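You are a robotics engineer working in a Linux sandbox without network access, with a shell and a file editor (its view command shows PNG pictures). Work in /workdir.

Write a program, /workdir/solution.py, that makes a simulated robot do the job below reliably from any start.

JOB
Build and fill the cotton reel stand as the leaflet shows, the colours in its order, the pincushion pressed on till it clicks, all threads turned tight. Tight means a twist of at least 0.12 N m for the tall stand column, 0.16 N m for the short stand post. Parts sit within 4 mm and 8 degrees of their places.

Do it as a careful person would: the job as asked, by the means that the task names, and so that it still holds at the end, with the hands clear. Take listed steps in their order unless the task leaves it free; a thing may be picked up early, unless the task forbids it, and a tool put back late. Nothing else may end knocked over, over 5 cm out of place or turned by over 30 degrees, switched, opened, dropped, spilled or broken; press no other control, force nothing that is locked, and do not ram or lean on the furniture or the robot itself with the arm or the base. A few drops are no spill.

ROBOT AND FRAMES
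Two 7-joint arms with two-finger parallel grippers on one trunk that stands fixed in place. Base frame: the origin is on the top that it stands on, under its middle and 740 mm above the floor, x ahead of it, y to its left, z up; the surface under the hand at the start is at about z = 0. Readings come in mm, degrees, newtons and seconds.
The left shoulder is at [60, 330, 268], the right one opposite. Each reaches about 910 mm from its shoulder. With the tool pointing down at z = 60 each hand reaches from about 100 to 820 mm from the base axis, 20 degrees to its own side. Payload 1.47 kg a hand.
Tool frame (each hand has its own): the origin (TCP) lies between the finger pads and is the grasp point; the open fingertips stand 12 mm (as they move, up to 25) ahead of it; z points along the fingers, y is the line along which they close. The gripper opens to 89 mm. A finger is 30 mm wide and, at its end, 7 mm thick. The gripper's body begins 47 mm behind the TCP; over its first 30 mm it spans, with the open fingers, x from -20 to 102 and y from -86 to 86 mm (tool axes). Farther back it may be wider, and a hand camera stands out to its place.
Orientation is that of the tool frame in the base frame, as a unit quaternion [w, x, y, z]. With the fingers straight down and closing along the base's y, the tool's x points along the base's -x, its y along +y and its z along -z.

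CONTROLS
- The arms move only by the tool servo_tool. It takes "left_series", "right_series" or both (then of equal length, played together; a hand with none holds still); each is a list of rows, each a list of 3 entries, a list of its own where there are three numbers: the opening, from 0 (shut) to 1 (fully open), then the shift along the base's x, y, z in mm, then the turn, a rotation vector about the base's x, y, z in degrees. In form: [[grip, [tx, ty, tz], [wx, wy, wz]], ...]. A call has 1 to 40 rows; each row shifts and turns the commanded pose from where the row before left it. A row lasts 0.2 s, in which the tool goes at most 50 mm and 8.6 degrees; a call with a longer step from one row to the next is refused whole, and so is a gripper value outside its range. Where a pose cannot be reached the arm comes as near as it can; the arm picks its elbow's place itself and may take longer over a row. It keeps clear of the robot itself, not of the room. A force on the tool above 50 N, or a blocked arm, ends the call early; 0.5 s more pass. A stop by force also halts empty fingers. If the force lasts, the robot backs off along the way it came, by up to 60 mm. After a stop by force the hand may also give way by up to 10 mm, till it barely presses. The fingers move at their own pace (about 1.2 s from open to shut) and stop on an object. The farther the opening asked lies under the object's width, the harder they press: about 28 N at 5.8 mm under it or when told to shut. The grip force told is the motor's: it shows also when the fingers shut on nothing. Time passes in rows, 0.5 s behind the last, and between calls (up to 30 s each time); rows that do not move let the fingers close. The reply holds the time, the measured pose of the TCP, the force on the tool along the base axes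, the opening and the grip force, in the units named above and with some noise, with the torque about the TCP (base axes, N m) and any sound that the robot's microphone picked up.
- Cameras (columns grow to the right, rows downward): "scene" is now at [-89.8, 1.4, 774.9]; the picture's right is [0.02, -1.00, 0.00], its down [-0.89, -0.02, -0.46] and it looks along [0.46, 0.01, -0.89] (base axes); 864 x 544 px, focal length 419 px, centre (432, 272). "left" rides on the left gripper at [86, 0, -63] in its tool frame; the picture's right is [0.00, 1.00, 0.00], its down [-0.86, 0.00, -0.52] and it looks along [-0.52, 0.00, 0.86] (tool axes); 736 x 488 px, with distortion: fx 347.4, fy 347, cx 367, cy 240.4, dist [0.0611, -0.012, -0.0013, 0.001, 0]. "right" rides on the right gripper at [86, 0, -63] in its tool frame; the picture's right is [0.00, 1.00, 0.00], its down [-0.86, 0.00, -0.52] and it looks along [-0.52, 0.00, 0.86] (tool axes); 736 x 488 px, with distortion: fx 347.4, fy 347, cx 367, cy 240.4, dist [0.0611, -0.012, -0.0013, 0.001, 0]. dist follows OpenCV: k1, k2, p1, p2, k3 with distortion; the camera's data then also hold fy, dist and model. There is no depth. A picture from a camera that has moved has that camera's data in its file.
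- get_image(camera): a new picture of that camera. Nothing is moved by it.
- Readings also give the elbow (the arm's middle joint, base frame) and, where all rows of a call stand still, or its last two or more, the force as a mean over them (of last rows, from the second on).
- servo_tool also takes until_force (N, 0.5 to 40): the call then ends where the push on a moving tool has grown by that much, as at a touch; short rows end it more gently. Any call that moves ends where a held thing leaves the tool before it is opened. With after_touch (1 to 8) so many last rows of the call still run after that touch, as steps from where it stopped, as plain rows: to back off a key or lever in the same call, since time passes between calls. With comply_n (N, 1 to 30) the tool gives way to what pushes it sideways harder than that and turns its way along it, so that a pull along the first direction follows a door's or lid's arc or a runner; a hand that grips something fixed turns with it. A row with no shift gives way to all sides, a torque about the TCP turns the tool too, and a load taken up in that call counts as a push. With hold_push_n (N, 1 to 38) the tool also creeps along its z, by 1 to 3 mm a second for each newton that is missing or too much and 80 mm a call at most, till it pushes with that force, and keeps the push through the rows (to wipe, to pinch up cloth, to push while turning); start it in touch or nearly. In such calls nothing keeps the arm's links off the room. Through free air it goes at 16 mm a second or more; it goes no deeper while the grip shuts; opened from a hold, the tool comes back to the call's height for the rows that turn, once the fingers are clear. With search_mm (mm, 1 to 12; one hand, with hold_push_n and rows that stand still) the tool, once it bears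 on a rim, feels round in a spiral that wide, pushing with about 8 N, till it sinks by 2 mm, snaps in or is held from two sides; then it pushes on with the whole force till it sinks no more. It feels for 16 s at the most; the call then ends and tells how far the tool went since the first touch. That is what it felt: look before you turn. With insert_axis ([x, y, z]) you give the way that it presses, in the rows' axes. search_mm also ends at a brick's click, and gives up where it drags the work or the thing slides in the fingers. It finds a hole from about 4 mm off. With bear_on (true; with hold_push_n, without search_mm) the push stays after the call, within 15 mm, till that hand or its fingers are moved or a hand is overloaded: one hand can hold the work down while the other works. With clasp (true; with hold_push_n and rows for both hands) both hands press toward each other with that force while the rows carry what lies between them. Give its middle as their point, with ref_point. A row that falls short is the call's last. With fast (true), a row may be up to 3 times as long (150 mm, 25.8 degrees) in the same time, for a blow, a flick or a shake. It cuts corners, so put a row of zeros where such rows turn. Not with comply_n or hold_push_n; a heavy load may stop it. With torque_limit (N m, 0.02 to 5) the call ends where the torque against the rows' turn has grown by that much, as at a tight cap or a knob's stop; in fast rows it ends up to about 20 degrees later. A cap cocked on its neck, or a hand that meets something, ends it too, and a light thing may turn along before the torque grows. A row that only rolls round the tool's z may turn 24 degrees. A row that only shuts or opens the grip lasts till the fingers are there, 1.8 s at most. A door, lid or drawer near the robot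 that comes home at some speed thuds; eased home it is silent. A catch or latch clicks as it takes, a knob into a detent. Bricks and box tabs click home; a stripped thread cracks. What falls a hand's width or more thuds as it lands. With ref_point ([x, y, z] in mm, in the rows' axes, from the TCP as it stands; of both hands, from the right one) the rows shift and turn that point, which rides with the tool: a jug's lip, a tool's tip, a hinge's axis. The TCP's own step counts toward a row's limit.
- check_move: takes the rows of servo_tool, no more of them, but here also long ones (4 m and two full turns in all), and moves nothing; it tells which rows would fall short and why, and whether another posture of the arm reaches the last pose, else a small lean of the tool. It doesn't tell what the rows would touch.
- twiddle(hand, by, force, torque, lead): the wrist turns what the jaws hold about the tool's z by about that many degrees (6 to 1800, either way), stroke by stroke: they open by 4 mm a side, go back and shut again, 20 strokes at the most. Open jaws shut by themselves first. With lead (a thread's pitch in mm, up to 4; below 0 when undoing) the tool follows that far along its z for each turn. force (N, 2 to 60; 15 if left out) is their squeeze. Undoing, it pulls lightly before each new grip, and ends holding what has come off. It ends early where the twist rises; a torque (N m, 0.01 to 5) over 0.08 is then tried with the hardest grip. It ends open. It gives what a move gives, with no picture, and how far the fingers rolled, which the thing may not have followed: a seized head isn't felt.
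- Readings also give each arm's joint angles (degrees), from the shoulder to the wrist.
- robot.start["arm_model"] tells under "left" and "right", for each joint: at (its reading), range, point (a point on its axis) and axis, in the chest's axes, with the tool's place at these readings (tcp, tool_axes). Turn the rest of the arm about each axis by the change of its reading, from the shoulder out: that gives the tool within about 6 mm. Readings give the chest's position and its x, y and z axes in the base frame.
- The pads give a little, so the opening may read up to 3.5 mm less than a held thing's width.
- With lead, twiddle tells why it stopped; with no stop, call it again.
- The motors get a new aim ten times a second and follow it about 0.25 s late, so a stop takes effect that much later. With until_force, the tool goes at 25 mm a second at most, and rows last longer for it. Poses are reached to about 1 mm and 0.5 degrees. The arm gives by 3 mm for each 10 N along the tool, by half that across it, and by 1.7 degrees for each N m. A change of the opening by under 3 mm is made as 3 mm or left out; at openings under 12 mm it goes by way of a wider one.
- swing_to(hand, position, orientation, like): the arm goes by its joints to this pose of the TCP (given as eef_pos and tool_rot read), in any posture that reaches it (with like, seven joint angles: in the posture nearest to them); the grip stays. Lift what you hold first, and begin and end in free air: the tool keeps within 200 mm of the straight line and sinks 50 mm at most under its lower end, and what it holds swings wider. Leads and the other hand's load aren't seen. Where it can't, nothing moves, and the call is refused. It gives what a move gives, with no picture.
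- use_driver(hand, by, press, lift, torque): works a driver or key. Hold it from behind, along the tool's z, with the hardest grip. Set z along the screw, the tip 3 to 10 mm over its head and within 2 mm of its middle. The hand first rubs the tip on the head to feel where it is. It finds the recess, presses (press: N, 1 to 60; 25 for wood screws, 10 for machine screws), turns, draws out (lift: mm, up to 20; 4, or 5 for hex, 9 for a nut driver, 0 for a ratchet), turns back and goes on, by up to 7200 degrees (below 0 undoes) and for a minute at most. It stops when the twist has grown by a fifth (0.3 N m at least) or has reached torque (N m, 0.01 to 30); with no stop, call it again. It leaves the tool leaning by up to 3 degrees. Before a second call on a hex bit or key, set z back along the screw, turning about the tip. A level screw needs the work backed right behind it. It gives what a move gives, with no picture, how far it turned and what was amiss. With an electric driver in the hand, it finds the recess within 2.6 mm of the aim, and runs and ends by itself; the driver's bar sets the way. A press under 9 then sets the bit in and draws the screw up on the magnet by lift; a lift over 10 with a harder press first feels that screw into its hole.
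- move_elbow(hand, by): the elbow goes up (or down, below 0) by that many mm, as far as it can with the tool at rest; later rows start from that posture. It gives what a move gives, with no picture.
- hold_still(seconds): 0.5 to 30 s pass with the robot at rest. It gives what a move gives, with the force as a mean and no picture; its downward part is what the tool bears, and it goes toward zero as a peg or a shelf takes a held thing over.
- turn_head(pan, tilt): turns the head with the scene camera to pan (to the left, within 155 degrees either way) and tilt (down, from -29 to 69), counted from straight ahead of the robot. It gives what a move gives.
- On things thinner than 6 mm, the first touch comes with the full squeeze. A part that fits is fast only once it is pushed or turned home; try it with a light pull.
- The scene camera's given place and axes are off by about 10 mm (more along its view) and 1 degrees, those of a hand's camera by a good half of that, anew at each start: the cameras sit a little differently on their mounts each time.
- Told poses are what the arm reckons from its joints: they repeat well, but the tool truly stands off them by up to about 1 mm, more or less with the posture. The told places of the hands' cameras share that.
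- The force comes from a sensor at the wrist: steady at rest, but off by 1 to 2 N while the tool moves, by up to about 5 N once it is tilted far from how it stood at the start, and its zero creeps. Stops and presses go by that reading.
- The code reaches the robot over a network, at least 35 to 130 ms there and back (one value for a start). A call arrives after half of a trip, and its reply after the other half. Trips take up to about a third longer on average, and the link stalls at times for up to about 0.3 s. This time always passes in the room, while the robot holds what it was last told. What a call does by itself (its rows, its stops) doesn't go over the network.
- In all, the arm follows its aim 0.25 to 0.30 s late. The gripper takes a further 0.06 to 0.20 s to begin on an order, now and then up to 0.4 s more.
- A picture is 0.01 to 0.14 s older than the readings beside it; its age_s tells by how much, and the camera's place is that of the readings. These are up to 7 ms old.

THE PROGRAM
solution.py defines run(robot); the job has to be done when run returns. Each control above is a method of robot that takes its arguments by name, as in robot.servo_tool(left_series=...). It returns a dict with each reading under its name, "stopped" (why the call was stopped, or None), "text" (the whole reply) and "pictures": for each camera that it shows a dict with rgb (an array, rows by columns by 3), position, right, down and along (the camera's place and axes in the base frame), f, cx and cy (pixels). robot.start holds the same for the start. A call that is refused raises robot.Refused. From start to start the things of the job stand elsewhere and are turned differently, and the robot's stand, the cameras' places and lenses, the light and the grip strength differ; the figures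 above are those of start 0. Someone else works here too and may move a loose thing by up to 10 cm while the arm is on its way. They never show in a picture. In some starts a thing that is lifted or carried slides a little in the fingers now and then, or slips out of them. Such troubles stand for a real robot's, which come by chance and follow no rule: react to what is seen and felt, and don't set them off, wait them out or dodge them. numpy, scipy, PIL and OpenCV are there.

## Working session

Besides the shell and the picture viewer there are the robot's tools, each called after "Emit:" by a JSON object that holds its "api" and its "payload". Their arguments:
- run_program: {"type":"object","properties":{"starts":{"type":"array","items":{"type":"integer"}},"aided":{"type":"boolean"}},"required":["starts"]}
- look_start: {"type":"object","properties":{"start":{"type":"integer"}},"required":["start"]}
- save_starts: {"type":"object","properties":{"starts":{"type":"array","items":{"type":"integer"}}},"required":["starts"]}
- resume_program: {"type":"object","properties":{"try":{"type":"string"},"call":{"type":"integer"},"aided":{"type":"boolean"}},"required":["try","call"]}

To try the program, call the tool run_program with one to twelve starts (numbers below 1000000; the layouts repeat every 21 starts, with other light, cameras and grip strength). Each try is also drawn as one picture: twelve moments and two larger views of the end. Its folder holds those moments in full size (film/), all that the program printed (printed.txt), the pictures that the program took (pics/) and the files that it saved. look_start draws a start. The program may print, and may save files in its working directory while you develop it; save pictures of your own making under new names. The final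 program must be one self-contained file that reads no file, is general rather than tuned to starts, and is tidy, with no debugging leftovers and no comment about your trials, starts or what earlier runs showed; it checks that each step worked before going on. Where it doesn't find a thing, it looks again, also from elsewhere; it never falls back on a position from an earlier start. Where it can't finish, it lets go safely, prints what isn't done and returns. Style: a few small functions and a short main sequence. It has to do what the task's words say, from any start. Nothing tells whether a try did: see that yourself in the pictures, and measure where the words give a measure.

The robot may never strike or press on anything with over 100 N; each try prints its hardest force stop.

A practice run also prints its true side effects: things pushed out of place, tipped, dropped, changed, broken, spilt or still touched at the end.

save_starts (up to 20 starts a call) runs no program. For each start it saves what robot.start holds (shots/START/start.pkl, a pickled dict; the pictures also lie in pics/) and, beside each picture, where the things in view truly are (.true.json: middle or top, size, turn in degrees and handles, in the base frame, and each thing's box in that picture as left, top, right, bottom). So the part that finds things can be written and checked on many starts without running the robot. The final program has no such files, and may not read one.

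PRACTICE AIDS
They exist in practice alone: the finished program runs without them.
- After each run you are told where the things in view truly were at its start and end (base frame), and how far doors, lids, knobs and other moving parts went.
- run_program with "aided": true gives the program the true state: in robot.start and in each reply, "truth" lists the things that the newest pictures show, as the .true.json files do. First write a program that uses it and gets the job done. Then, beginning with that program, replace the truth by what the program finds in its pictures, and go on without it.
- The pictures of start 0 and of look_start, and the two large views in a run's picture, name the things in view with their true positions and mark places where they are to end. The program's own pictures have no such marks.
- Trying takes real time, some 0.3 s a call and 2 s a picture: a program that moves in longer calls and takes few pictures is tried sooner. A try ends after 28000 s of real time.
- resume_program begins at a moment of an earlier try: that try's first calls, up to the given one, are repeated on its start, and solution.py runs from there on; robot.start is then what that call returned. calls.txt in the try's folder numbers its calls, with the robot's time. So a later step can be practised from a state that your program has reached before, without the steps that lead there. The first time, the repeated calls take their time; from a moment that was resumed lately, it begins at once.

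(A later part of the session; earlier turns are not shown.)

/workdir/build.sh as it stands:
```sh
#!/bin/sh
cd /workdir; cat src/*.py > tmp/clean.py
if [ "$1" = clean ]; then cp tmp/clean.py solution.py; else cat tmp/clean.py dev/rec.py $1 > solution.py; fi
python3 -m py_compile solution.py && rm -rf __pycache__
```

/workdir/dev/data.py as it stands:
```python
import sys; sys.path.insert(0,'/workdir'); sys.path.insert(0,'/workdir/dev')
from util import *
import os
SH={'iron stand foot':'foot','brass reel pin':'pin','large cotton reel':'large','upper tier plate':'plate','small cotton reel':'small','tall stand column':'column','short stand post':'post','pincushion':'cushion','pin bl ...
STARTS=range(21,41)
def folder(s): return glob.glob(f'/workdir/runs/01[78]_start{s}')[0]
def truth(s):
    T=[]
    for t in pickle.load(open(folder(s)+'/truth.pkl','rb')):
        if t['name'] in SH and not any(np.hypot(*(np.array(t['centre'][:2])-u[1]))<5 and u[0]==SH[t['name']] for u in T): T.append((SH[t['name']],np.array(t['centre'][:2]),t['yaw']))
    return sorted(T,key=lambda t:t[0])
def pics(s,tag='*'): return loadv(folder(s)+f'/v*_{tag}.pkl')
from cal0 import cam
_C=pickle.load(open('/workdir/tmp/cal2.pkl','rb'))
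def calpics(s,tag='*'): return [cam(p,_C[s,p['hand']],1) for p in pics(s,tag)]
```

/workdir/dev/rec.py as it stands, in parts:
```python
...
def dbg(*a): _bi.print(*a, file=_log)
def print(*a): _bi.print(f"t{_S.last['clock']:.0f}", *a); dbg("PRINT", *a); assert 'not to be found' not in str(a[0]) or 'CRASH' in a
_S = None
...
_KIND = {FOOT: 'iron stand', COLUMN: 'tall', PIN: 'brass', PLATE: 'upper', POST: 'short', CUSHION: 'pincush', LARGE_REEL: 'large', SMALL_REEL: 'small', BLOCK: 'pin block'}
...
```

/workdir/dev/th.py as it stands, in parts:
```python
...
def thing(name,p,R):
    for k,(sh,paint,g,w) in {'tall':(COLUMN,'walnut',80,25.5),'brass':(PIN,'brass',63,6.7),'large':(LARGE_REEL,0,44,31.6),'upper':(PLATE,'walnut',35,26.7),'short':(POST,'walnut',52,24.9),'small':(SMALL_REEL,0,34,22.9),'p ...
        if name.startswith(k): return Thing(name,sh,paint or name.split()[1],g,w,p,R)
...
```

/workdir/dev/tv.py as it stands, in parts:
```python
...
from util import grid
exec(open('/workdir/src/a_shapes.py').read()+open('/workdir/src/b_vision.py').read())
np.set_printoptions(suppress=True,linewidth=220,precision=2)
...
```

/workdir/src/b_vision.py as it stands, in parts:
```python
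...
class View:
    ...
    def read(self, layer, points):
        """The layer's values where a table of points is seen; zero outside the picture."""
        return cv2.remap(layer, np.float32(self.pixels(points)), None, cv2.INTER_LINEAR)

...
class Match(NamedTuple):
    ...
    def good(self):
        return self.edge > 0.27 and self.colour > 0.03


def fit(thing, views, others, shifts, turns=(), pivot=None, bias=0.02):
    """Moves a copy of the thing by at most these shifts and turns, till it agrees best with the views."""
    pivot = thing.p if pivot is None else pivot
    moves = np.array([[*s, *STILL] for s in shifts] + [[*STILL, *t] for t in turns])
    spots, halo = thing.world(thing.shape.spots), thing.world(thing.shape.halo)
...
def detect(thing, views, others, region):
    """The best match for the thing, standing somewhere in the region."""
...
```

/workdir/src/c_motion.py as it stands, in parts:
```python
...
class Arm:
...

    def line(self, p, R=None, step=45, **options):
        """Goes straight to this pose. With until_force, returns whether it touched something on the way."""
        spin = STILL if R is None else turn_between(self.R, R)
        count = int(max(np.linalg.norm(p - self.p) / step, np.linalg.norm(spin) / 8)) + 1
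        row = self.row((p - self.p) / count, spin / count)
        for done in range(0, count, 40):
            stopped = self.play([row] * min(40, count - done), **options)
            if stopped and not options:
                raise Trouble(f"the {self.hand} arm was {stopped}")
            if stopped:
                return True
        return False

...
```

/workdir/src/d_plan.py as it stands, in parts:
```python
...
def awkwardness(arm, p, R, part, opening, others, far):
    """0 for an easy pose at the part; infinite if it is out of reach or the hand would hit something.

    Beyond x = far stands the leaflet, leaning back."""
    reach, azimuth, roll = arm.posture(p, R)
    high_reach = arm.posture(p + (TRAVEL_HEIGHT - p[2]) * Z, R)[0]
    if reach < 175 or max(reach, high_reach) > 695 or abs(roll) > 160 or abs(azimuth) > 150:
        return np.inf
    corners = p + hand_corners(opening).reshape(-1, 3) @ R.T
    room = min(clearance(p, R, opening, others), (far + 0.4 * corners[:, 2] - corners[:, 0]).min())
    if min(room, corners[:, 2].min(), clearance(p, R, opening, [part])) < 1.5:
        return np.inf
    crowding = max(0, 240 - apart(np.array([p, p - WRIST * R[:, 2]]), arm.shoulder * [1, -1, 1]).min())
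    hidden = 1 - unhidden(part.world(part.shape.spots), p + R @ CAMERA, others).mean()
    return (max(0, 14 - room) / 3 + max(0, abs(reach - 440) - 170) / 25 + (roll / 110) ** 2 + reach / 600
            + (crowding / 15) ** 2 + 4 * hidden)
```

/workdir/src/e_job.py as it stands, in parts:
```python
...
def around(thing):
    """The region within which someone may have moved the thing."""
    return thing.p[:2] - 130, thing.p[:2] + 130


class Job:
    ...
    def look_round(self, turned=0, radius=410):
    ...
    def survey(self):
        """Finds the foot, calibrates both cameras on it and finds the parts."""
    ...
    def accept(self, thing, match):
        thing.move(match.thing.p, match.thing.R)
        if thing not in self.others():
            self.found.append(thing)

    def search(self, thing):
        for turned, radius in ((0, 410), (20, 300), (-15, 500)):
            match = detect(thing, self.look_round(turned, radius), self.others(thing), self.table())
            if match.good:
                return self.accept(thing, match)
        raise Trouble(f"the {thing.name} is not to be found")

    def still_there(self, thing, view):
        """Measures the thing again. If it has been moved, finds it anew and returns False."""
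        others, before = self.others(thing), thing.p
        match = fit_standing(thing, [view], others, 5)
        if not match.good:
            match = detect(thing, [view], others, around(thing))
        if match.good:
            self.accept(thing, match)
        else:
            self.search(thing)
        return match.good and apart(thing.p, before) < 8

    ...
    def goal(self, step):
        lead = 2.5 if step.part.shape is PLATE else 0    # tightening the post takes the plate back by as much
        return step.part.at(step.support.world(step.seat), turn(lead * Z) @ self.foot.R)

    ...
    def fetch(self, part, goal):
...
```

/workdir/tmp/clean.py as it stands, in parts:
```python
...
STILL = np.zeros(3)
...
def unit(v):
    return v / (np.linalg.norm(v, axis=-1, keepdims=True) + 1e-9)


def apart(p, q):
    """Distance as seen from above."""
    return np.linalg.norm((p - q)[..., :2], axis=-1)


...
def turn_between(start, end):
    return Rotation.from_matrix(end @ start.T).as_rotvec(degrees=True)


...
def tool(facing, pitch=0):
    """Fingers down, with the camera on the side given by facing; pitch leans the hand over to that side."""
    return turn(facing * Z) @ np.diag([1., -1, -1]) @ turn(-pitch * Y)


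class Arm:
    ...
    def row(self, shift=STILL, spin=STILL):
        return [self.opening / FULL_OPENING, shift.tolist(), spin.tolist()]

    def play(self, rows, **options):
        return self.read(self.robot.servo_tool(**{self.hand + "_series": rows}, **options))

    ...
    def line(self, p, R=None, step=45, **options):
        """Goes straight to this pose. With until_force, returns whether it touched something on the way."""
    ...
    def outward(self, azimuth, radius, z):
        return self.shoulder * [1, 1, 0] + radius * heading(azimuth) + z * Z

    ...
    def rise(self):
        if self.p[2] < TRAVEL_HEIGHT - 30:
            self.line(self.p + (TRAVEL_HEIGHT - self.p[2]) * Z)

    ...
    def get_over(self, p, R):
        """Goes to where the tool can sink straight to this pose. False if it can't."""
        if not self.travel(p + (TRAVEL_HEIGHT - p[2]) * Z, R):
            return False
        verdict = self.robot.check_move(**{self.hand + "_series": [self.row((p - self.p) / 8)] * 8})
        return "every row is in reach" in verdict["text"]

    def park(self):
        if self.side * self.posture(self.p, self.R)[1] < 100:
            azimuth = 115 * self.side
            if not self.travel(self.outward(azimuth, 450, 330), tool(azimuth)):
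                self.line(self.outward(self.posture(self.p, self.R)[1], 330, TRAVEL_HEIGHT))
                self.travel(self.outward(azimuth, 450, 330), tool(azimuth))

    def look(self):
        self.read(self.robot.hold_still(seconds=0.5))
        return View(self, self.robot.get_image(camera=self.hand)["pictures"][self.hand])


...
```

```bash
cd /workdir && grep -h "SLID" runs/01[6-9]*/log.txt runs/02*/log.txt /dev/null | wc -l; grep "SLID" runs/01[6-9]*/log.txt runs/02*/log.txt | cut -c1-190; cat dev/tp.py
```

```text
13
runs/021_start56/log.txt:   held brass pin [-2.2 -8.1 -0.2] [-6.5  2.2  0. ] e0.59 true-est [1.1 5.4 0.6] tilt 0 SLID
runs/021_start56/log.txt:   held brass pin [-1.6  8.5  0.2] [ 7.4  1.4 -0. ] e0.77 true-est [ 0.4 -3.7  0.2] tilt 1 SLID
runs/021_start56/log.txt:   held brass pin [2.9 8.1 0. ] [ 6.7 -2.3  0. ] e0.70 true-est [-2.  -3.3  0.1] tilt 0 SLID
runs/021_start56/log.txt:   held brass pin [-1.5  7.9  0.9] [ 7.6  1.5 -0.1] e0.79 true-est [ 0.4 -3.3 -0.8] tilt 1 SLID
runs/021_start56/log.txt:   held upper tier plate [-0.2 -0.8 -2.2] [-0.6  0.   1.5] e0.43 true-est [ 0.6  0.9 -0.2] tilt 0 dyaw -1.0 SLID
runs/021_start56/log.txt:   held small pink reel [0.1 0.3 1.9] [-0.3 -0.3  0. ] e0.43 true-est [-0.6 -0.7  0.1] tilt 0 SLID
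runs/021_start56/log.txt:   held small pink reel [-7.1  7.8 -5.7] [6.2 5.5 0. ] e0.37 true-est [ 5.1 -7.   5.9] tilt 1 SLID
runs/021_start56/log.txt:   held small pink reel [-3.2  3.8  0.6] [11.   9.7  0.1] e0.26 true-est [ 6.3 -7.6  7. ] tilt 18 SLID
runs/021_start56/log.txt:   held small pink reel [ 5.1 -3.8  6. ] [-3.3 -4.9  0. ] e0.42 true-est [ 1.2 -1.   4.8] tilt 3 SLID
runs/021_start56/log.txt:   held small pink reel [ 0.5 -0.3  2.8] [1.8 2.6 0. ] e0.48 true-est [ 0.1 -0.5  1.9] tilt 4 SLID
runs/022_start48/log.txt:   held brass pin [-0.4  1.2 -0.6] [1.  0.3 0. ] e0.78 true-est [ 0.7  0.6 -0.7] tilt 0 SLID
runs/022_start50/log.txt:   held brass pin [-1.3 -0.7 -2. ] [-0.  -0.9 -0. ] e0.52 true-est [1.9 0.4 1.5] tilt 0 SLID
runs/022_start58/log.txt:   held small white reel [-0.6 -1.5 -0.1] [-1.6  1.6  0. ] e0.50 true-est [-0.   0.5  0.6] tilt 0 SLID
import sys,time,pickle; sys.path.insert(0,'/workdir/dev')
import data
exec(open('/workdir/tmp/clean.py').read())
np.set_printoptions(suppress=True,linewidth=220,precision=1)
class FR: start=pickle.load(open('/workdir/shots/0/start.pkl','rb'))
import json,glob
def layout(s):
    T=[t for t in pickle.load(open(data.folder(s)+'/truth.pkl','rb'))]
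    for f in glob.glob(f'/workdir/shots/{s-21}/pics/*.true.json'):
        j=json.load(open(f));T+=j if isinstance(j,list) else [v for v in j.values() if isinstance(v,list) and v and isinstance(v[0],dict)][0]
    out=[]
    for t in T:
        if t['name'] in data.SH and not any(np.hypot(*(np.array(t['centre'][:2])-u[1]))<5 and u[0]==data.SH[t['name']] for u in out): out.append((data.SH[t['name']],np.array(t['centre'][:2]),t['yaw']))
    return out
N={FOOT:'foot',COLUMN:'column',PLATE:'plate',POST:'post',CUSHION:'cushion',LARGE_REEL:'large',SMALL_REEL:'small',BLOCK:'block'}
def setup(s):
    job=Job(FR);T=layout(s)
    P=np.array([u[1] for u in T if u[0]=='pin'])
    if len(P)==4: d=np.linalg.svd(P-P.mean(0))[2][0];T.append(('block',P.mean(0),bearing(d)))
    for t in [job.foot,job.block]+[st.part for st in job.steps if st.part.shape is not PIN]:
        u=[u for u in T if u[0]==N[t.shape]]
        if not u: print('   missing',t.name);t.move(np.array([300,900.,0]),np.eye(3));job.found.append(t);continue
        T=[v for v in T if v is not u[0]];t.move(np.array([*u[0][1],0.]),turn(wrap(u[0][2],t.shape.period or 1)*Z));job.found.append(t)
        job.far=max(job.far,t.p[0]+t.shape.radius+20)
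    return job
if __name__=='__main__':
  for s in map(int,sys.argv[1:]):
    job=setup(s);line=f'{s} {job.foot.p[:2]}';t0=time.time()
    for st in job.steps:
        goal=job.goal(st);G=job.grips(st.part,goal)
        if not G: line+=f' [NONE {st.part.name[:9]} {st.part.p[:2]}]'
        else:
            arm,f,pitch=G[0];p,R=grip_pose(st.part,f,pitch)
            c=awkwardness(arm,p,R,st.part,st.part.width+14,job.others(st.part),job.far);pl=job.placings(arm,st.part,goal,p,R)
            line+=f' {st.part.name.split()[-1][:3]}{arm.hand[0].upper()}{"/%d"%pitch if pitch else ""}:{c:.0f}+{pl[0][0]:.0f}'
        if st.part in job.block.riders: job.block.riders.remove(st.part)
        else: job.found.remove(st.part)
        st.part.move(goal.p,goal.R);job.foot.riders.append(st.part)
    print(line,f'{time.time()-t0:.0f}s')
```

```bash
cd /workdir && python3 - <<'E'
import re
def sub(f,a,b):
    s=open(f).read();assert a in s,(f,a);open(f,'w').write(s.replace(a,b,1))
sub('src/d_plan.py','if reach < 175 or','if reach < 210 or')
sub('src/b_vision.py','''        return self.edge > 0.27 and self.colour > 0.03
''','''        return self.edge > 0.27 and self.colour > 0.03

    @property
    def likely(self):
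        """Enough for a thing that is where it was expected: the hand's shadow may hide its colour."""
        return self.edge > 0.42 or self.good
''')
sub('src/e_job.py','''        if not match.good:
            match = detect(thing, [view], others, around(thing))
        if match.good:
            self.accept(thing, match)
        else:
            self.search(thing)
        return match.good and apart(thing.p, before) < 8''','''        seen = match.likely or (match := detect(thing, [view], others, around(thing))).good
        if seen:
            self.accept(thing, match)
        else:
            self.search(thing)
        return seen and apart(thing.p, before) < 8''')
E
cat > dev/e10.py <<'E'

def experiment(robot):
    job = Job(robot); _S.job = job
    job.survey()
    rng = np.random.default_rng(int(abs(job.foot.p[1]) * 10))
    for k, step in enumerate(job.steps):
        part = step.part
        try:
            arm = job.fetch(part, job.goal(step))
        except Trouble as t:
            print('skip', part.name, t); continue
        start = part.p.copy()
        z = [300, 300, 140][k % 3]
        arm.line(arm.p * [1, 1, 0] + z * Z)
        d = unit((job.foot.p - arm.p) * [1, 1, 0]) * (0 if k % 4 == 3 else 12)
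        arm.load = None
        rows = [arm.row(d)] * 2; arm.opening = part.width + 12
        arm.play(rows + [arm.row(d)] * 3)
        arm.read(robot.hold_still(seconds=2))
        arm.rise()
        arm.look()
        job.found.remove(part)
        T = [u for u in _S.truth if u['name'].startswith(_KIND[part.shape]) and u['centre'][2] < 70]
        T = sorted(T, key=lambda u: apart(np.array(u['centre']), start))
        dbg('DROP', part.name, z, 'from', start, [(u['centre'], u['tilt']) for u in T])
    for turned, radius in ((0, 410), (20, 300), (-15, 500)):
        job.look_round(turned, radius)
    for arm in job.arms: arm.park()
E
./build.sh dev/e10.py; cd dev; python3 tp.py 21 22 23 24 25 26 27 28 29 30 31 32 33 34 35 36 37 38 39 40 2>&1 | cut -c1-260
```

```text
21 [271. -18.] colR:1+1 pinL:1+1 pinL:1+1 pinR:1+1 pinL:1+1 reeL/15:3+1 reeR:1+2 reeL/15:1+1 reeL:1+1 plaL:1+2 posR:2+1 reeR:1+5 reeR:0+5 reeL:6+5 reeR:1+5 pinR:1+1 18s
22 [272.  -3.] colR:1+1 pinL:1+1 pinL:1+1 pinR:1+1 pinL:1+1 reeL:2+2 reeL:2+2 reeR:1+1 reeL/15:0+2 plaR:1+1 posR:1+1 reeR/15:1+4 reeR:3+5 reeR/30:0+7 reeR:1+5 pinR:1+1 14s
23 [232. 290.] colL/15:1+1 pinL:1+2 pinL/30:3+2 pinL/15:2+3 pinL:1+2 reeL:1+3 reeL/15:0+1 reeL/30:1+1 reeL/30:2+2 [NONE upper tie [186. 472.]] posL:1+2 reeL:1+6 reeL:1+5 reeL/30:1+6 [NONE small pin [169. 122.]] pinL:1+1 8s
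24 [ 278. -120.] colR:2+1 pinR:1+1 pinR:1+1 pinL:1+1 pinR:1+1 reeL:1+2 reeR:1+2 reeL:1+2 reeL:0+1 plaR:1+1 posR/15:2+1 reeR/15:1+4 reeR:1+5 reeR:1+7 reeR:1+5 pinR:1+1 14s
25 [277. -10.] colR:1+1 pinR:1+1 pinL:1+1 pinL:1+1 pinL:1+1 reeL/15:3+1 reeR:1+2 reeR:1+1 reeL:2+1 plaL:1+2 posR:1+1 reeR:1+5 reeL:1+5 reeR/30:0+7 reeR:1+5 pinR:0+1 18s
26 [ 303. -129.] colR:1+1 pinR:1+1 pinR:1+1 pinR:1+1 pinR:1+1 reeL:0+2 reeR:1+2 reeR:1+2 reeL:0+1 plaR:1+1 posR/15:1+1 reeR/30:1+3 reeR/15:1+4 reeR:1+7 reeR:2+5 pinR:3+1 18s
27 [261. -18.] colR/15:1+1 pinR:1+1 pinL:1+1 pinR:1+1 pinL:1+1 reeL:1+2 reeL:2+2 reeL/15:2+1 reeL:1+1 plaR:1+1 posR:0+1 reeR:3+5 reeR:1+5 reeL:4+5 reeR:1+5 pinR:1+1 18s
   missing pincushion
28 [241.  34.] colL:9+1 pinL:1+1 pinL:1+0 pinL:1+1 pinL:0+1 reeL/15:3+1 reeL:1+2 reeL/30:2+1 reeL/15:2+2 plaL:1+1 posL:5+1 reeR:1+5 reeL:2+5 reeR:1+6 reeR:1+5 pinL:1+1 16s
29 [306. -26.] colL:1+1 pinL:1+1 pinL:1+1 pinL:1+1 pinL:1+1 reeR:1+2 reeL:1+2 reeL:2+2 reeL/15:3+2 plaR:1+1 posL:2+1 reeR:1+5 reeR/15:1+5 reeL:1+5 reeR:1+5 pinR:2+1 14s
30 [153. -15.] colL:1+1 pinL:1+1 pinL:1+1 pinR:1+0 pinL:1+1 reeL:0+1 reeR:1+1 reeR:1+1 reeR/30:1+4 plaR:1+1 posR:1+1 reeR:1+5 reeL:1+5 reeL:1+5 reeR:3+5 pinR/15:2+1 15s
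31 [316.  53.] colL:2+1 pinL:1+1 pinL:1+1 pinL:1+1 pinL:1+1 reeL:2+1 reeL/30:1+1 reeR:1+1 reeL/30:1+1 plaL:1+1 posL:2+1 reeR:1+5 reeL:1+5 reeL:1+5 reeR:1+5 pinL:1+1 14s
32 [292.  -7.] colR:3+1 pinR:1+1 pinL:1+1 pinR:1+1 pinL:1+1 reeL:1+2 reeL/15:2+1 reeR:3+1 reeL:2+1 plaL:1+2 posR:1+1 reeR:1+5 reeR/15:2+4 reeL/15:1+4 reeR:1+5 pinR:1+1 18s
   missing pincushion
33 [253. -92.] colR:1+1 pinL:1+1 pinL:1+1 pinL:1+1 pinL:1+1 reeR:2+2 reeL:2+2 reeL:1+2 reeL:0+1 plaR:1+1 posR:1+1 reeR/15:0+4 reeR:1+5 reeL:1+5 reeR:1+5 pinL:1+1 16s
34 [280. -31.] colR:3+1 pinL:1+1 pinL:1+1 pinR:1+1 pinL:1+1 reeL:3+2 reeL/15:2+1 reeR:3+1 reeL:1+1 plaR:1+1 posR:2+1 reeR:1+5 reeR:1+5 reeL/15:1+4 reeR:2+5 pinL:1+1 15s
35 [270. -30.] colL:0+1 pinR:1+1 pinL:1+1 pinL:1+1 pinL:1+1 reeL:2+2 reeR:1+2 reeL/30:2+1 reeL/15:3+2 plaR:1+1 posR:1+1 reeR:1+5 reeL:1+5 reeR/30:1+8 reeR:2+5 pinR:0+1 15s
36 [287.  39.] colR:1+1 pinL:1+1 pinL:1+1 pinL:1+1 pinL:1+1 reeL/30:1+1 reeR:1+2 reeL:1+2 reeL/30:0+1 plaL:1+1 posR:1+1 reeL/15:1+4 reeL:1+5 reeL/15:1+4 reeR:1+5 pinL:1+1 17s
37 [228. 130.] colL:1+0 pinL:2+1 pinL/15:2+6 pinL:2+1 pinL:1+1 reeL/15:2+1 reeL:0+2 reeL/30:2+1 reeL/30:1+3 plaL:1+1 posR/15:1+1 reeR:1+5 reeR/15:5+5 reeL:1+5 reeR/15:86+28 pinL:1+1 18s
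38 [221. -32.] colR:0+1 pinR:1+1 pinL:1+1 pinR:1+0 pinL:1+1 reeL:0+2 reeR:2+1 reeL:2+2 reeL/15:2+2 plaR:1+1 posR:2+1 reeR:1+5 reeL:1+5 reeR:1+6 reeR:1+5 pinR/30:1+1 16s
39 [210.  93.] colL:1+0 pinL:1+1 pinL:1+2 pinL:1+1 pinL:1+1 reeR:1+2 reeR:2+1 reeL:1+1 reeL/30:0+2 plaR:1+1 posL:1+1 reeR:1+5 reeL:1+4 reeR/15:0+5 reeR/15:2+18 pinR:1+1 16s
40 [180. -12.] colL:1+1 pinR:1+1 pinL:1+1 pinL:1+1 pinL:1+1 reeL:3+1 reeL/15:3+1 reeR:2+1 reeL:0+2 plaR:1+1 posR/15:2+1 reeR/15:0+4 reeR:0+5 reeL:1+5 reeR:3+5 pinR:2+1 20s
```

```bash
cd /workdir && grep -A14 "FETCH.*upper" runs/019_start44/log.txt | cut -c1-170; python3 - <<'E'
import re,glob,numpy as np
R=[]
for f in glob.glob('/workdir/runs/0[12]*/log.txt'):
    for l in open(f):
        m=re.search(r'servo ([lr]) \[(.*?)\]',l)
        if m:
            p=np.array(m[2].split(),float);s=np.array([60,330 if m[1]=='l' else -330])
            r=np.hypot(*(p[:2]-s))
            if r<215 and p[2]<100: R.append((round(r),f.split('/')[-2],m[1],tuple(np.int32(p).tolist())))
seen=set()
for r in sorted(R,key=lambda r:(r[1],r[3][2])):
    k=(r[1],r[3][0]//20,r[3][1]//20)
    if k not in seen: seen.add(k);print(r)
E
cat dev/x_reach.py
```

```text
(171, '020_start48', 'r', (97, -162, 80))
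(197, '020_start49', 'r', (119, -142, 79))
(209, '020_start52', 'l', (232, 212, 79))
(208, '020_start53', 'r', (260, -274, 79))
(207, '020_start55', 'r', (202, -180, 79))
(128, '021_start56', 'r', (107, -211, 38))
(148, '021_start56', 'l', (169, 230, 47))
(116, '021_start56', 'l', (89, 218, 47))
(150, '022_start46', 'r', (77, -180, 37))
(192, '022_start46', 'l', (202, 202, 47))
(150, '022_start46', 'r', (77, -181, 66))
(145, '022_start46', 'l', (132, 204, 82))
(213, '022_start47', 'r', (270, -357, 28))
(210, '022_start47', 'r', (266, -295, 34))
(134, '022_start47', 'r', (54, -195, 39))
(183, '022_start47', 'r', (135, -163, 51))
(213, '022_start48', 'r', (170, -148, 33))
(153, '022_start48', 'l', (158, 213, 47))
(171, '022_start48', 'r', (96, -162, 80))
(166, '022_start49', 'l', (213, 265, 46))
(155, '022_start49', 'l', (125, 189, 47))
(105, '022_start49', 'l', (52, 225, 47))
(197, '022_start49', 'r', (119, -142, 80))
(191, '022_start50', 'r', (183, -184, 37))
(152, '022_start50', 'l', (67, 177, 46))
(131, '022_start51', 'r', (114, -211, 47))
(130, '022_start52', 'l', (145, 232, 47))
(124, '022_start52', 'l', (89, 209, 47))
(209, '022_start52', 'l', (232, 211, 79))
(128, '022_start52', 'l', (177, 279, 82))
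(106, '022_start58', 'l', (102, 232, 37))
(162, '022_start58', 'l', (215, 285, 47))
(110, '022_start58', 'l', (108, 429, 48))
(190, '022_start58', 'r', (220, -226, 54))
(198, '022_start58', 'l', (183, 174, 63))
(189, '022_start58', 'r', (218, -226, 63))
def chk(a,p,R):
    d=np.array(p,float)-a.p; w=Rotation.from_matrix(R@a.R.T).as_rotvec(degrees=True)
    r=a.robot._r.check_move(**{a.hand+'_series':[[.5,list(map(float,d)),list(map(float,w))]]})
    t=r['text']
    return ('Y' if 'every row' in t else 'a' if 'another posture' in t else 'l' if 'turned by' in t else 'n'),r
def experiment(robot):
    L,R=Arm(robot,'left'),Arm(robot,'right')
    R.swing(*R.out(-45,475,330));L.park();R.swing(*R.out(65,560,260))
    for az,r in ((75,420),(90,560),(120,520),(45,560)):
        L.swing(*L.out(az,r,330))
        for name,p in (('centre',[232,290,230]),('centre',[232,290,100]),('hole',[188,334,69]),('hole',[188,334,140]),('hole2',[188,246,69]),('sm',[209,313,160])):
            dbg(az,r,name,p[2],''.join(chk(R,p,tool(c+180))[0] for c in range(-90,225,30)))
    R.swing(*R.out(60,475,330));R.park()
    L.swing(*L.out(-10,260,260))
    dbg('cam az -150..150')
    for pitch in (0,15,-15,30):
        for name,p in (('centre',[232,290,230]),('centre',[232,290,100]),('hole',[188,334,64]),('hole2',[188,246,64]),('sm',[209,313,147]),('sm2',[209,267,147])):
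            dbg(pitch,name,p[2],''.join(chk(L,p,tool(c+180,pitch))[0] for c in range(-150,151,30)))
```

```bash
cd /workdir && cat > dev/e11.py <<'E'

def experiment(robot):
    job = Job(robot); _S.job = job
    L, A = job.arms
    L.park()
    def J(): return np.round(_S.last['right_joint angles']).astype(int), np.round(_S.last['right_elbow'])
    for az, r, facing in ((0, 205, 0), (0, 190, 0), (0, 190, 90), (0, 190, -90), (0, 175, 0)):
        p, R = A.outward(az, r, 35), tool(az + facing)
        ok = A.get_over(p, R)
        A.line(p + 95 * Z); A.line(p, step=20)
        dbg('RES', az, r, facing, ok, A.p - p, *J(), _S.last['text'][-260:])
        if A.p[2] > p[2] + 3:
            for by in (-60, -60):
                try:
                    A.read(robot.move_elbow(hand='right', by=by)); A.line(p, step=20)
                    dbg('RES   elbow', by, A.p - p, *J())
                except robot.Refused: pass
    for j3 in (40, -40):
      for r in (190, 170):
        p, R = A.outward(0, r, 35), tool(0)
        A.rise()
        try:
            A.read(robot.swing_to(hand='right', position=(p + 265 * Z).tolist(), orientation=np.roll(Rotation.from_matrix(R).as_quat(), 1).tolist(), like=[-j3 * 1.5, -40, j3, 140, 0, 80, 0]))
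        except robot.Refused: continue
        j = J()
        A.line(p + 95 * Z); A.line(p, step=20)
        dbg('RES like', j3, r, *j, A.p - p, *J())
    A.rise()
E
./build.sh dev/e11.py
```

```text
(no output)
```

Emit:
{"api": "run_program", "payload": {"starts": [2], "aided": true}}

```text
start 2: the program ran to its end; ended at 78 s after 43 calls; force stops 0; side effects: none; picture: runs/023_start2/film.png
truly, at the start (base frame, mm): iron stand foot middle [232.0, 290.0, 16.0], turned 179.0 degrees; brass reel pin middle [273.0, 592.0, 37.0], turned 89.0 degrees; brass reel pin middle [272.0, 558.0, 37.0], turned 89.0 degrees; brass reel pin middle [272.0, 524.0, 37.0], turned 89.0 degrees; brass reel pin middle [271.0, 490.0, 37.0], turned 89.0 degrees; large cotton reel middle [308.0, 102.0, 21.0], turned 45.0 degrees; large cotton reel middle [88.0, 548.0, 21.0], turned 154.0 degrees; large cotton reel middle [175.0, 559.0, 21.0], turned -144.0 degrees; large cotton reel middle [498.0, 311.0, 21.0], turned 162.0 degrees; upper tier plate middle [186.0, 472.0, 21.0], turned 177.0 degrees; small cotton reel middle [455.0, 187.0, 14.0], turned -167.0 degrees; small cotton reel middle [342.0, 160.0, 14.0], turned 80.0 degrees; small cotton reel middle [393.0, 137.0, 14.0], turned 141.0 degrees; tall stand column middle [77.0, 103.0, 61.0], turned -82.0 degrees; short stand post middle [427.0, -73.0, 31.0], turned 39.0 degrees; pincushion middle [353.0, 5.0, 18.0], turned 111.0 degrees
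truly, at the end (base frame, mm): iron stand foot middle [232.0, 290.0, 16.0], turned 179.0 degrees; brass reel pin middle [273.0, 592.0, 37.0], turned 89.0 degrees; brass reel pin middle [272.0, 558.0, 37.0], turned 89.0 degrees; brass reel pin middle [272.0, 524.0, 37.0], turned 89.0 degrees; brass reel pin middle [271.0, 490.0, 37.0], turned 89.0 degrees; large cotton reel middle [308.0, 102.0, 21.0], turned 45.0 degrees; large cotton reel middle [88.0, 548.0, 21.0], turned 154.0 degrees; large cotton reel middle [175.0, 559.0, 21.0], turned -144.0 degrees; large cotton reel middle [498.0, 311.0, 21.0], turned 162.0 degrees; upper tier plate middle [186.0, 472.0, 21.0], turned 177.0 degrees; small cotton reel middle [455.0, 187.0, 14.0], turned -167.0 degrees; small cotton reel middle [342.0, 160.0, 14.0], turned 80.0 degrees; small cotton reel middle [393.0, 137.0, 14.0], turned 141.0 degrees; tall stand column middle [77.0, 103.0, 61.0], turned -82.0 degrees; short stand post middle [427.0, -73.0, 31.0], turned 39.0 degrees; pincushion middle [353.0, 5.0, 18.0], turned 111.0 degrees
```

```bash
cd /workdir && grep -E "RES|REFUSED|check" runs/023_start2/log.txt | cut -c1-480
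```

```text
RES 0 205 0 True [ 0.3  0.5 -0.5] [ 14 -30 -23 181 -24  29  14] [ -37. -375.  546.] joint angles: [13.5, -30.1, -23.0, 180.9, -23.8, 29.4, 14.5]
RES 0 190 0 True [-0.2  0.4  0.6] [ 47 -72 -78 178 -77  73  46] [ -89. -567.  369.] joint angles: [47.4, -72.0, -77.5, 178.1, -76.7, 72.7, 45.6]
RES 0 190 90 True [0.2 0.1 0.2] [ 44 -63 -73 179 -72  63 -47] [ -88. -542.  416.] oint angles: [43.8, -62.8, -72.8, 178.9, -72.2, 63.2, -47.3]
RES 0 190 -90 True [-1.3  0.1  0.2] [ 46 -70 -76 179 -76  70 135] [ -92. -560.  380.] joint angles: [46.0, -69.9, -76.4, 178.7, -75.9, 70.4, 134.6]
RES 0 175 0 True [-0.3  0.2 -0.5] [ 44 -98 -87 181 -87  98  45] [-111. -571.  231.] oint angles: [44.3, -97.7, -87.0, 181.0, -86.8, 97.8, 45.4]
RES like 40 190 [-34 -64  18 147  16  96 -24] [-132. -180.  440.] [-0.2  0.  -0.1] [ 45 -64 -74 179 -73  65  44] [ -87. -547.  409.]
RES like 40 170 [-31 -68  15 149  14  98 -24] [-149. -188.  425.] [ 0.8  1.6 12. ] [  45 -115  -88  181  -87  115   46] [ -91. -555.  144.]
RES like -40 190 [ 35 -65 -19 147 -17  96  25] [-130. -483.  439.] [-0.1  0.  -0.4] [ 46 -69 -77 178 -76  70  45] [ -90. -560.  382.]
RES like -40 170 [ 30 -68 -15 149 -14  98  23] [-151. -469.  425.] [ 1.3  0.3 11.9] [  45 -115  -88  181  -87  115   46] [ -92. -555.  145.]
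```

```bash
cd /workdir && cat > dev/e11.py <<'E'

def experiment(robot):
    job = Job(robot); _S.job = job
    L, A = job.arms
    L.park()
    def J(): return np.round(_S.last['right_joint angles']).astype(int), np.round(_S.last['right_elbow'])
    for az, r, facing in ((33, 187, 0), (33, 177, 0), (60, 185, 0), (80, 185, -60), (15, 180, 0), (-48, 185, 0), (-80, 180, 40)):
        p, R = A.outward(az, r, 35), tool(az + facing)
        ok = A.get_over(p, R)
        A.line(p + 95 * Z); A.line(p, step=20)
        dbg('RES', az, r, facing, ok, A.p - p, *J(), _S.last['text'][:200] if A.p[2] > p[2] + 3 else '')
        for by in (-60, -60):
            if A.p[2] > p[2] + 3:
                try:
                    A.read(robot.move_elbow(hand='right', by=by)); j = J(); A.line(p, step=20)
                    dbg('RES   elbow', by, *j, A.p - p, *J())
                except robot.Refused: pass
    A.rise()
E
./build.sh dev/e11.py
```

```text
(no output)
```

Emit:
{"api": "run_program", "payload": {"starts": [2], "aided": true}}

```text
start 2: the program ran to its end; ended at 63 s after 37 calls; force stops 0; side effects: none; picture: runs/024_start2/film.png
truly, at the start (base frame, mm): iron stand foot middle [232.0, 290.0, 16.0], turned 179.0 degrees; brass reel pin middle [273.0, 592.0, 37.0], turned 89.0 degrees; brass reel pin middle [272.0, 558.0, 37.0], turned 89.0 degrees; brass reel pin middle [272.0, 524.0, 37.0], turned 89.0 degrees; brass reel pin middle [271.0, 490.0, 37.0], turned 89.0 degrees; large cotton reel middle [308.0, 102.0, 21.0], turned 45.0 degrees; large cotton reel middle [88.0, 548.0, 21.0], turned 154.0 degrees; large cotton reel middle [175.0, 559.0, 21.0], turned -144.0 degrees; large cotton reel middle [498.0, 311.0, 21.0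], turned 162.0 degrees; upper tier plate middle [186.0, 472.0, 21.0], turned 177.0 degrees; small cotton reel middle [455.0, 187.0, 14.0], turned -167.0 degrees; small cotton reel middle [342.0, 160.0, 14.0], turned 80.0 degrees; small cotton reel middle [393.0, 137.0, 14.0], turned 141.0 degrees; tall stand column middle [77.0, 103.0, 61.0], turned -82.0 degrees; short stand post middle [427.0, -73.0, 31.0], turned 39.0 degrees; pincushion middle [353.0, 5.0, 18.0], turned 111.0 degrees
truly, at the end (base frame, mm): iron stand foot middle [232.0, 290.0, 16.0], turned 179.0 degrees; brass reel pin middle [273.0, 592.0, 37.0], turned 89.0 degrees; brass reel pin middle [272.0, 558.0, 37.0], turned 89.0 degrees; brass reel pin middle [272.0, 524.0, 37.0], turned 89.0 degrees; brass reel pin middle [271.0, 490.0, 37.0], turned 89.0 degrees; large cotton reel middle [308.0, 102.0, 21.0], turned 45.0 degrees; large cotton reel middle [88.0, 548.0, 21.0], turned 154.0 degrees; large cotton reel middle [175.0, 559.0, 21.0], turned -144.0 degrees; large cotton reel middle [498.0, 311.0, 21.0], turned 162.0 degrees; upper tier plate middle [186.0, 472.0, 21.0], turned 177.0 degrees; small cotton reel middle [169.0, 122.0, 14.0], turned -116.0 degrees; small cotton reel middle [455.0, 187.0, 14.0], turned -167.0 degrees; small cotton reel middle [342.0, 160.0, 14.0], turned 80.0 degrees; small cotton reel middle [393.0, 137.0, 14.0], turned 141.0 degrees; tall stand column middle [77.0, 103.0, 61.0], turned -82.0 degrees; short stand post middle [427.0, -73.0, 31.0], turned 39.0 degrees
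```

```bash
cd /workdir && grep -A1 -E "RES|REFUSED|check" runs/024_start2/log.txt | grep -v "#.*servo" | cut -c1-400
```

```text
RES 33 187 0 True [ 0.2 -0.2 -0.3] [ 79 -74 -78 179 -78  74  45] [  56. -613.  362.] 
--
RES 33 177 0 True [-0.6  0.2 -0.4] [ 77 -86 -82 181 -82  86  45] [  45. -626.  299.] 
--
RES 60 185 0 True [-0.2  0.4  0.3] [105 -72 -77 179 -77  73  44] [ 181. -583.  368.] 
--
RES 80 185 -60 True [0.2 0.9 0.3] [125 -70 -76 179 -76  70 104] [ 256. -524.  380.] 
--
RES 15 180 0 True [ 0.6 -1.   0.1] [ 58 -76 -78 180 -78  76  44] [ -44. -597.  348.] 
--
RES -48 185 0 True [0.1 0.1 0.7] [ -3 -74 -77 179 -77  74  45] [-220. -369.  362.] 
--
RES -80 180 40 True [-0.3 -0.1 -0.7] [-38 -69 -75 181 -75  69   3] [-183. -204.  385.] 
```

```bash
cd /workdir && grep -E "swing r" runs/024_start2/log.txt runs/023_start2/log.txt | cut -c1-200; cat > dev/e11.py <<'E'

def experiment(robot):
    job = Job(robot); _S.job = job
    L, A = job.arms
    def J(): return np.round(_S.last['right_joint angles'], 1), np.round(_S.last['right_elbow'])
    p, R = np.array([217, -228.5, 50]), A.R
    dbg('RES start', *J())
    A.opening = 39
    A.line(p + 95 * Z); dbg('RES', A.p, *J())
    A.line(p + 30 * Z); dbg('RES', A.p, *J(), _S.last['text'][:300])
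    A.read(robot.move_elbow(hand='right', by=-60)); dbg('RES elbow', A.p, *J(), _S.last['text'][:200])
    A.line(p + 30 * Z); dbg('RES', A.p, *J())
    A.line(p, step=4, until_force=5); dbg('RES', A.p, *J())
    A.rise()
E
./build.sh dev/e11.py
```

```text
runs/024_start2/log.txt:   #3 t9 swing r [ 217.1 -228.6  299.7] f [ 0.  -0.1 -0.1] tz 0.01 w 88.9    [ 33 -61   0 149   0  92   0]
runs/024_start2/log.txt:   #8 t17 swing r [ 208.8 -233.4  300.5] f [-0.1  0.  -0.1] tz 0.01 w 88.9    [ 33 -63   0 149   0  93   0]
runs/024_start2/log.txt:   #13 t24 swing r [ 152.5 -169.4  299.8] f [-0.3 -0.1  0.1] tz 0.01 w 88.9    [ 58 -61   1 149   1  92  -1]
runs/024_start2/log.txt:   #18 t32 swing r [  92.4 -147.7  300. ] f [ 0.  -0.4  0. ] tz 0.02 w 88.9    [ 77 -61   2 149   2  92  58]
runs/024_start2/log.txt:   #23 t40 swing r [ 233.5 -283.5  299.6] f [-0.1  0.1 -0.1] tz 0.02 w 88.9    [ 14 -62   0 149   0  93   0]
runs/024_start2/log.txt:   #28 t49 swing r [ 183.6 -467.9  299.8] f [0.  0.2 0.2] tz 0.00 w 88.9    [-49 -61   0 149   0  92  -1]
runs/024_start2/log.txt:   #33 t58 swing r [  91.2 -507.4  299.5] f [0.3 0.2 0.1] tz 0.01 w 88.9    [-77 -62  -2 149  -1  93 -38]
runs/023_start2/log.txt:   #3 t9 swing r [ 265.  -329.7  300. ] f [ 0.  -0.2 -0.3] tz 0.01 w 88.9    [  0 -57   0 147   0  89   0]
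runs/023_start2/log.txt:   #8 t15 swing r [ 250.1 -330.   299.6] f [-0.1  0.   0. ] tz 0.01 w 88.9    [  0 -60   0 148   0  91   0]
runs/023_start2/log.txt:   #13 t24 swing r [ 250.2 -330.2  299.7] f [ 0.2 -0.1  0. ] tz 0.00 w 88.9    [  2 -60  -1 148  -1  91 -89]
runs/023_start2/log.txt:   #18 t33 swing r [ 250.  -330.2  300. ] f [ 0.  -0.1  0. ] tz 0.01 w 88.9    [ -2 -60   1 148   1  91  89]
runs/023_start2/log.txt:   #23 t42 swing r [ 234.9 -330.1  299.9] f [0.  0.2 0.3] tz 0.02 w 88.9    [  0 -63   0 150   0  94   0]
runs/023_start2/log.txt:   #28 t51 swing r [ 250.3 -329.9  299.9] f [0.  0.  0.2] tz 0.00 w 88.9    [-34 -64  18 147  16  96 -24]
runs/023_start2/log.txt:   #32 t59 swing r [ 230.2 -330.3  299.7] f [ 0.1 -0.1  0.3] tz 0.02 w 88.9    [-31 -68  15 149  14  98 -24]
runs/023_start2/log.txt:   #36 t66 swing r [ 250.2 -330.3  299.8] f [-0.3  0.3  0.2] tz 0.01 w 88.9    [ 35 -65 -19 147 -17  96  25]
runs/023_start2/log.txt:   #40 t73 swing r [ 229.8 -330.5  300.2] f [ 0.   0.2 -0.1] tz 0.01 w 88.9    [ 30 -68 -15 149 -14  98  23]
```

Emit:
{"api": "resume_program", "payload": {"try": "022_start58", "call": 395, "aided": true}}

```text
start 58: the program ran to its end; ended at 613 s after 6 calls; force stops 0; side effects: none; picture: runs/025_start58/film.png
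truly, at the start (base frame, mm): iron stand foot middle [228.0, 130.0, 16.0], turned -90.0 degrees; brass reel pin middle [296.0, 363.0, 37.0], turned 83.0 degrees; brass reel pin middle [292.0, 329.0, 37.0], turned 83.0 degrees; brass reel pin middle [289.0, 295.0, 37.0], turned 83.0 degrees; brass reel pin middle [285.0, 261.0, 37.0], turned 83.0 degrees; large cotton reel middle [199.0, -19.0, 21.0], turned -155.0 degrees; large cotton reel middle [213.0, 286.0, 21.0], turned -87.0 degrees; large cotton reel middle [283.0, 481.0, 21.0], turned 17.0 degrees; large cotton reel middle [106.0, 425.0, 21.0], turned 168.0 degrees; upper tier plate middle [395.0, 167.0, 21.0], turned 180.0 degrees; small cotton reel middle [64.0, 49.0, 14.0], turned 178.0 degrees; small cotton reel middle [284.0, -21.0, 14.0], turned 27.0 degrees; tall stand column middle [352.0, -19.0, 61.0], turned 103.0 degrees; pincushion middle [343.0, -99.0, 18.0], turned -25.0 degrees; reel stand leaflet middle [594.0, 152.0, 133.0], turned -88.0 degrees; pin block middle [291.0, 312.0, 11.0], turned -97.0 degrees
truly, at the end (base frame, mm): iron stand foot middle [228.0, 130.0, 16.0], turned -90.0 degrees; brass reel pin middle [273.0, 175.0, 38.0], turned 30.0 degrees; brass reel pin middle [183.0, 176.0, 38.0], turned -60.0 degrees; brass reel pin middle [183.0, 85.0, 38.0], turned 61.0 degrees; brass reel pin middle [273.0, 85.0, 38.0], turned 90.0 degrees; large cotton reel middle [273.0, 86.0, 41.0], turned -110.0 degrees; large cotton reel middle [273.0, 175.0, 41.0], turned -73.0 degrees; large cotton reel middle [183.0, 175.0, 41.0], turned -88.0 degrees; large cotton reel middle [183.0, 85.0, 41.0], turned 48.0 degrees; upper tier plate middle [228.0, 130.0, 126.0], turned -177.0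 degrees; small cotton reel middle [410.0, -187.0, 14.0], turned -75.0 degrees; small cotton reel middle [64.0, 49.0, 14.0], turned 178.0 degrees; small cotton reel middle [284.0, -21.0, 14.0], turned 27.0 degrees; tall stand column middle [228.0, 130.0, 81.0], turned 103.0 degrees; short stand post middle [218.0, -229.0, 31.0], turned -140.0 degrees; pincushion middle [343.0, -99.0, 18.0], turned -25.0 degrees
```

```bash
cd /workdir && cat runs/025_start58/log.txt | cut -c1-500
```

```text
wall start 09:56:31
RES start [ 32.2 -60.5   0.4 148.6   0.1  91.8   2.3] [-134. -452.  458.]
   #1 t605 servo r [ 217.3 -228.2  145.3] f [ 0.2 -0.2  0.1] tz 0.01 w 40.7    
RES [ 217.3 -228.2  145.3] [ 31.9 -62.    1.4 174.5   1.1  67.7   2.1] [-139. -453.  452.]
   #2 t607 servo r [ 215.8 -228.4   80.1] f [0.2 0.2 0.3] tz 0.02 w 40.7    
RES [ 215.8 -228.4   80.1] [ 79.3 -82.5 -63.3 177.3 -63.2  83.9  46.9] [  53. -621.  330.] clock: 607.4
left_eef_pos: [-130.1, 737.7, 330.6]
left_tool_rot: [0.0, 0.538, 0.843, -0.001]
left_ft_force: [-0.5, -0.2, -0.4]
left_torque: [0.03, -0.09, -0.01]
left_grip_width: 36.1
left_grip_force: 0.0
left_joint angles: [-117.5, -5.6, 2.4, 106.3, 0.2, 79.5, -0.3]
left_elbow: [50.8, 352.0, 565.1]

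   #3 t608 move_ r [ 215.5 -228.4   80. ] f [ 0.  -0.1  0.2] tz 0.01 w 40.7 -60    
RES elbow [ 215.5 -228.4   80. ] [ 83.5 -91.7 -67.6 176.6 -67.7  93.   50.4] [  75. -627.  279.] clock: 608.4
left_eef_pos: [-130.3, 737.9, 330.0]
left_tool_rot: [0.0, 0.539, 0.842, -0.001]
left_ft_force: [-0.4, 0.1, -0.3]
left_torque: [-0.03, -0.07, -0.02]
left_grip_width: 36.1
left_grip_force: 
   #4 t609 servo r [ 217.1 -228.6   79.6] f [ 0.1 -0.1  0.2] tz 0.02 w 40.7    
RES [ 217.1 -228.6   79.6] [ 83.8 -91.4 -67.7 176.3 -67.9  92.9  50.3] [  76. -627.  281.]
   #5 t612 servo r [ 217.4 -228.7   49.9] f [0.3 0.  0.3] tz 0.02 w 40.7 5    
RES [ 217.4 -228.7   49.9] [ 81.8 -88.3 -77.7 178.  -77.7  88.9  49.8] [  69. -627.  288.]
   #6 t613 servo r [ 217.  -228.5  300.4] f [0.4 0.2 0.3] tz 0.02 w 40.7    
wall 5.140559911727905 cpu 0.726249709
```

```bash
cd /workdir && python3 - <<'E'
def sub(f,a,b):
    s=open(f).read();assert a in s,(f,a);open(f,'w').write(s.replace(a,b,1))
sub('src/d_plan.py','if reach < 210 or','if reach < 175 or')
sub('src/c_motion.py','''    def line(self, p, R=None, step=45, **options):
        """Goes straight to this pose. With until_force, returns whether it touched something on the way."""
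        spin = STILL if R is None else turn_between(self.R, R)
''','''    def line(self, p, R=None, step=45, **options):
        """Goes straight to this pose. With until_force, returns whether it touched something on the way."""
        R = self.R if R is None else R
        touched = self.glide(p, R, step, **options)
        if touched or np.linalg.norm(p - self.p) < 5:
            return touched
        self.read(self.robot.move_elbow(hand=self.hand, by=-80))    # near its base, the arm can fold no further
        return self.glide(p, R, step, **options)

    def glide(self, p, R, step, **options):
        spin = turn_between(self.R, R)
''')
E
cat > dev/e11.py <<'E'

def experiment(robot):
    job = Job(robot); _S.job = job
    L, A = job.arms
    def J(): return np.round(_S.last['right_joint angles'], 1), np.round(_S.last['right_elbow'])
    p, R = np.array([217, -228.5, 50]), A.R
    dbg('RES start', A.p, *J())
    A.opening = 39
    A.line(p + 25 * Z); dbg('RES', A.p, *J())
    A.line(p, step=4, until_force=5); dbg('RES', A.p, *J())
    A.rise()
E
./build.sh dev/e11.py
```

```text
(no output)
```

Emit:
{"api": "resume_program", "payload": {"try": "022_start58", "call": 402, "aided": true}}

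```text
start 58: the program ran to its end; ended at 616 s after 7 calls; force stops 0; side effects: none; picture: runs/026_start58/film.png
truly, at the start (base frame, mm): iron stand foot middle [228.0, 130.0, 16.0], turned -90.0 degrees; brass reel pin middle [296.0, 363.0, 37.0], turned 83.0 degrees; brass reel pin middle [292.0, 329.0, 37.0], turned 83.0 degrees; brass reel pin middle [289.0, 295.0, 37.0], turned 83.0 degrees; brass reel pin middle [285.0, 261.0, 37.0], turned 83.0 degrees; large cotton reel middle [199.0, -19.0, 21.0], turned -155.0 degrees; large cotton reel middle [213.0, 286.0, 21.0], turned -87.0 degrees; large cotton reel middle [283.0, 481.0, 21.0], turned 17.0 degrees; large cotton reel middle [106.0, 425.0, 21.0], turned 168.0 degrees; upper tier plate middle [395.0, 167.0, 21.0], turned 180.0 degrees; small cotton reel middle [64.0, 49.0, 14.0], turned 178.0 degrees; small cotton reel middle [284.0, -21.0, 14.0], turned 27.0 degrees; tall stand column middle [352.0, -19.0, 61.0], turned 103.0 degrees; pincushion middle [343.0, -99.0, 18.0], turned -25.0 degrees; reel stand leaflet middle [594.0, 152.0, 133.0], turned -88.0 degrees; pin block middle [291.0, 312.0, 11.0], turned -97.0 degrees
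truly, at the end (base frame, mm): iron stand foot middle [228.0, 130.0, 16.0], turned -90.0 degrees; large cotton reel middle [273.0, 86.0, 41.0], turned -110.0 degrees; large cotton reel middle [273.0, 175.0, 41.0], turned -73.0 degrees; large cotton reel middle [183.0, 175.0, 41.0], turned -88.0 degrees; large cotton reel middle [183.0, 85.0, 41.0], turned 48.0 degrees; upper tier plate middle [228.0, 130.0, 126.0], turned -177.0 degrees; small cotton reel middle [410.0, -187.0, 14.0], turned -75.0 degrees; small cotton reel middle [64.0, 49.0, 14.0], turned 178.0 degrees; tall stand column middle [228.0, 130.0, 81.0], turned 103.0 degrees; short stand post middle [218.0, -229.0, 31.0], turned -140.0 degrees; basket slat middle [243.0, -545.0, 6.0], turned 1.0 degrees
```

```bash
cd /workdir && cat runs/026_start58/log.txt | cut -c1-300; ./build.sh dev/e10.py
```

```text
wall start 09:57:55
RES start [ 216.6 -228.2   93.5] [ 22.9 -56.6  15.1 180.9  15.6  55.8  -7.6] [-145. -402.  472.]
   #1 t610 servo r [ 216.2 -227.9   89.8] f [ 0.1 -0.1  0.1] tz 0.02 w 40.7    
   #2 t611 move_ r [ 216.1 -228.    89.6] f [0.1 0.  0.2] tz 0.02 w 40.7 -80    
   #3 t612 servo r [ 216.  -228.1   88.5] f [ 0.2 -0.1  0.1] tz 0.02 w 40.7    
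RES [ 216.  -228.1   88.5] [ 17.6 -57.2  23.7 181.1  24.3  56.3 -13.1] [-156. -376.  467.]
   #4 t612 servo r [ 216.  -228.1   88.6] f [ 0.3 -0.1  0.2] tz 0.02 w 40.7 5    
   #5 t613 move_ r [ 216.  -228.1   88.6] f [ 0.3 -0.1  0.2] tz 0.02 w 40.7 -80    
   #6 t614 servo r [ 216.  -228.1   88.6] f [ 0.3 -0.1  0.3] tz 0.02 w 40.7 5    
RES [ 216.  -228.1   88.6] [ 17.6 -57.2  23.7 181.1  24.3  56.3 -13.1] [-156. -377.  467.]
   #7 t616 servo r [ 216.4 -228.6  300.4] f [0.4 0.  0.4] tz 0.01 w 40.7    
wall 4.061978340148926 cpu 0.761077652
```

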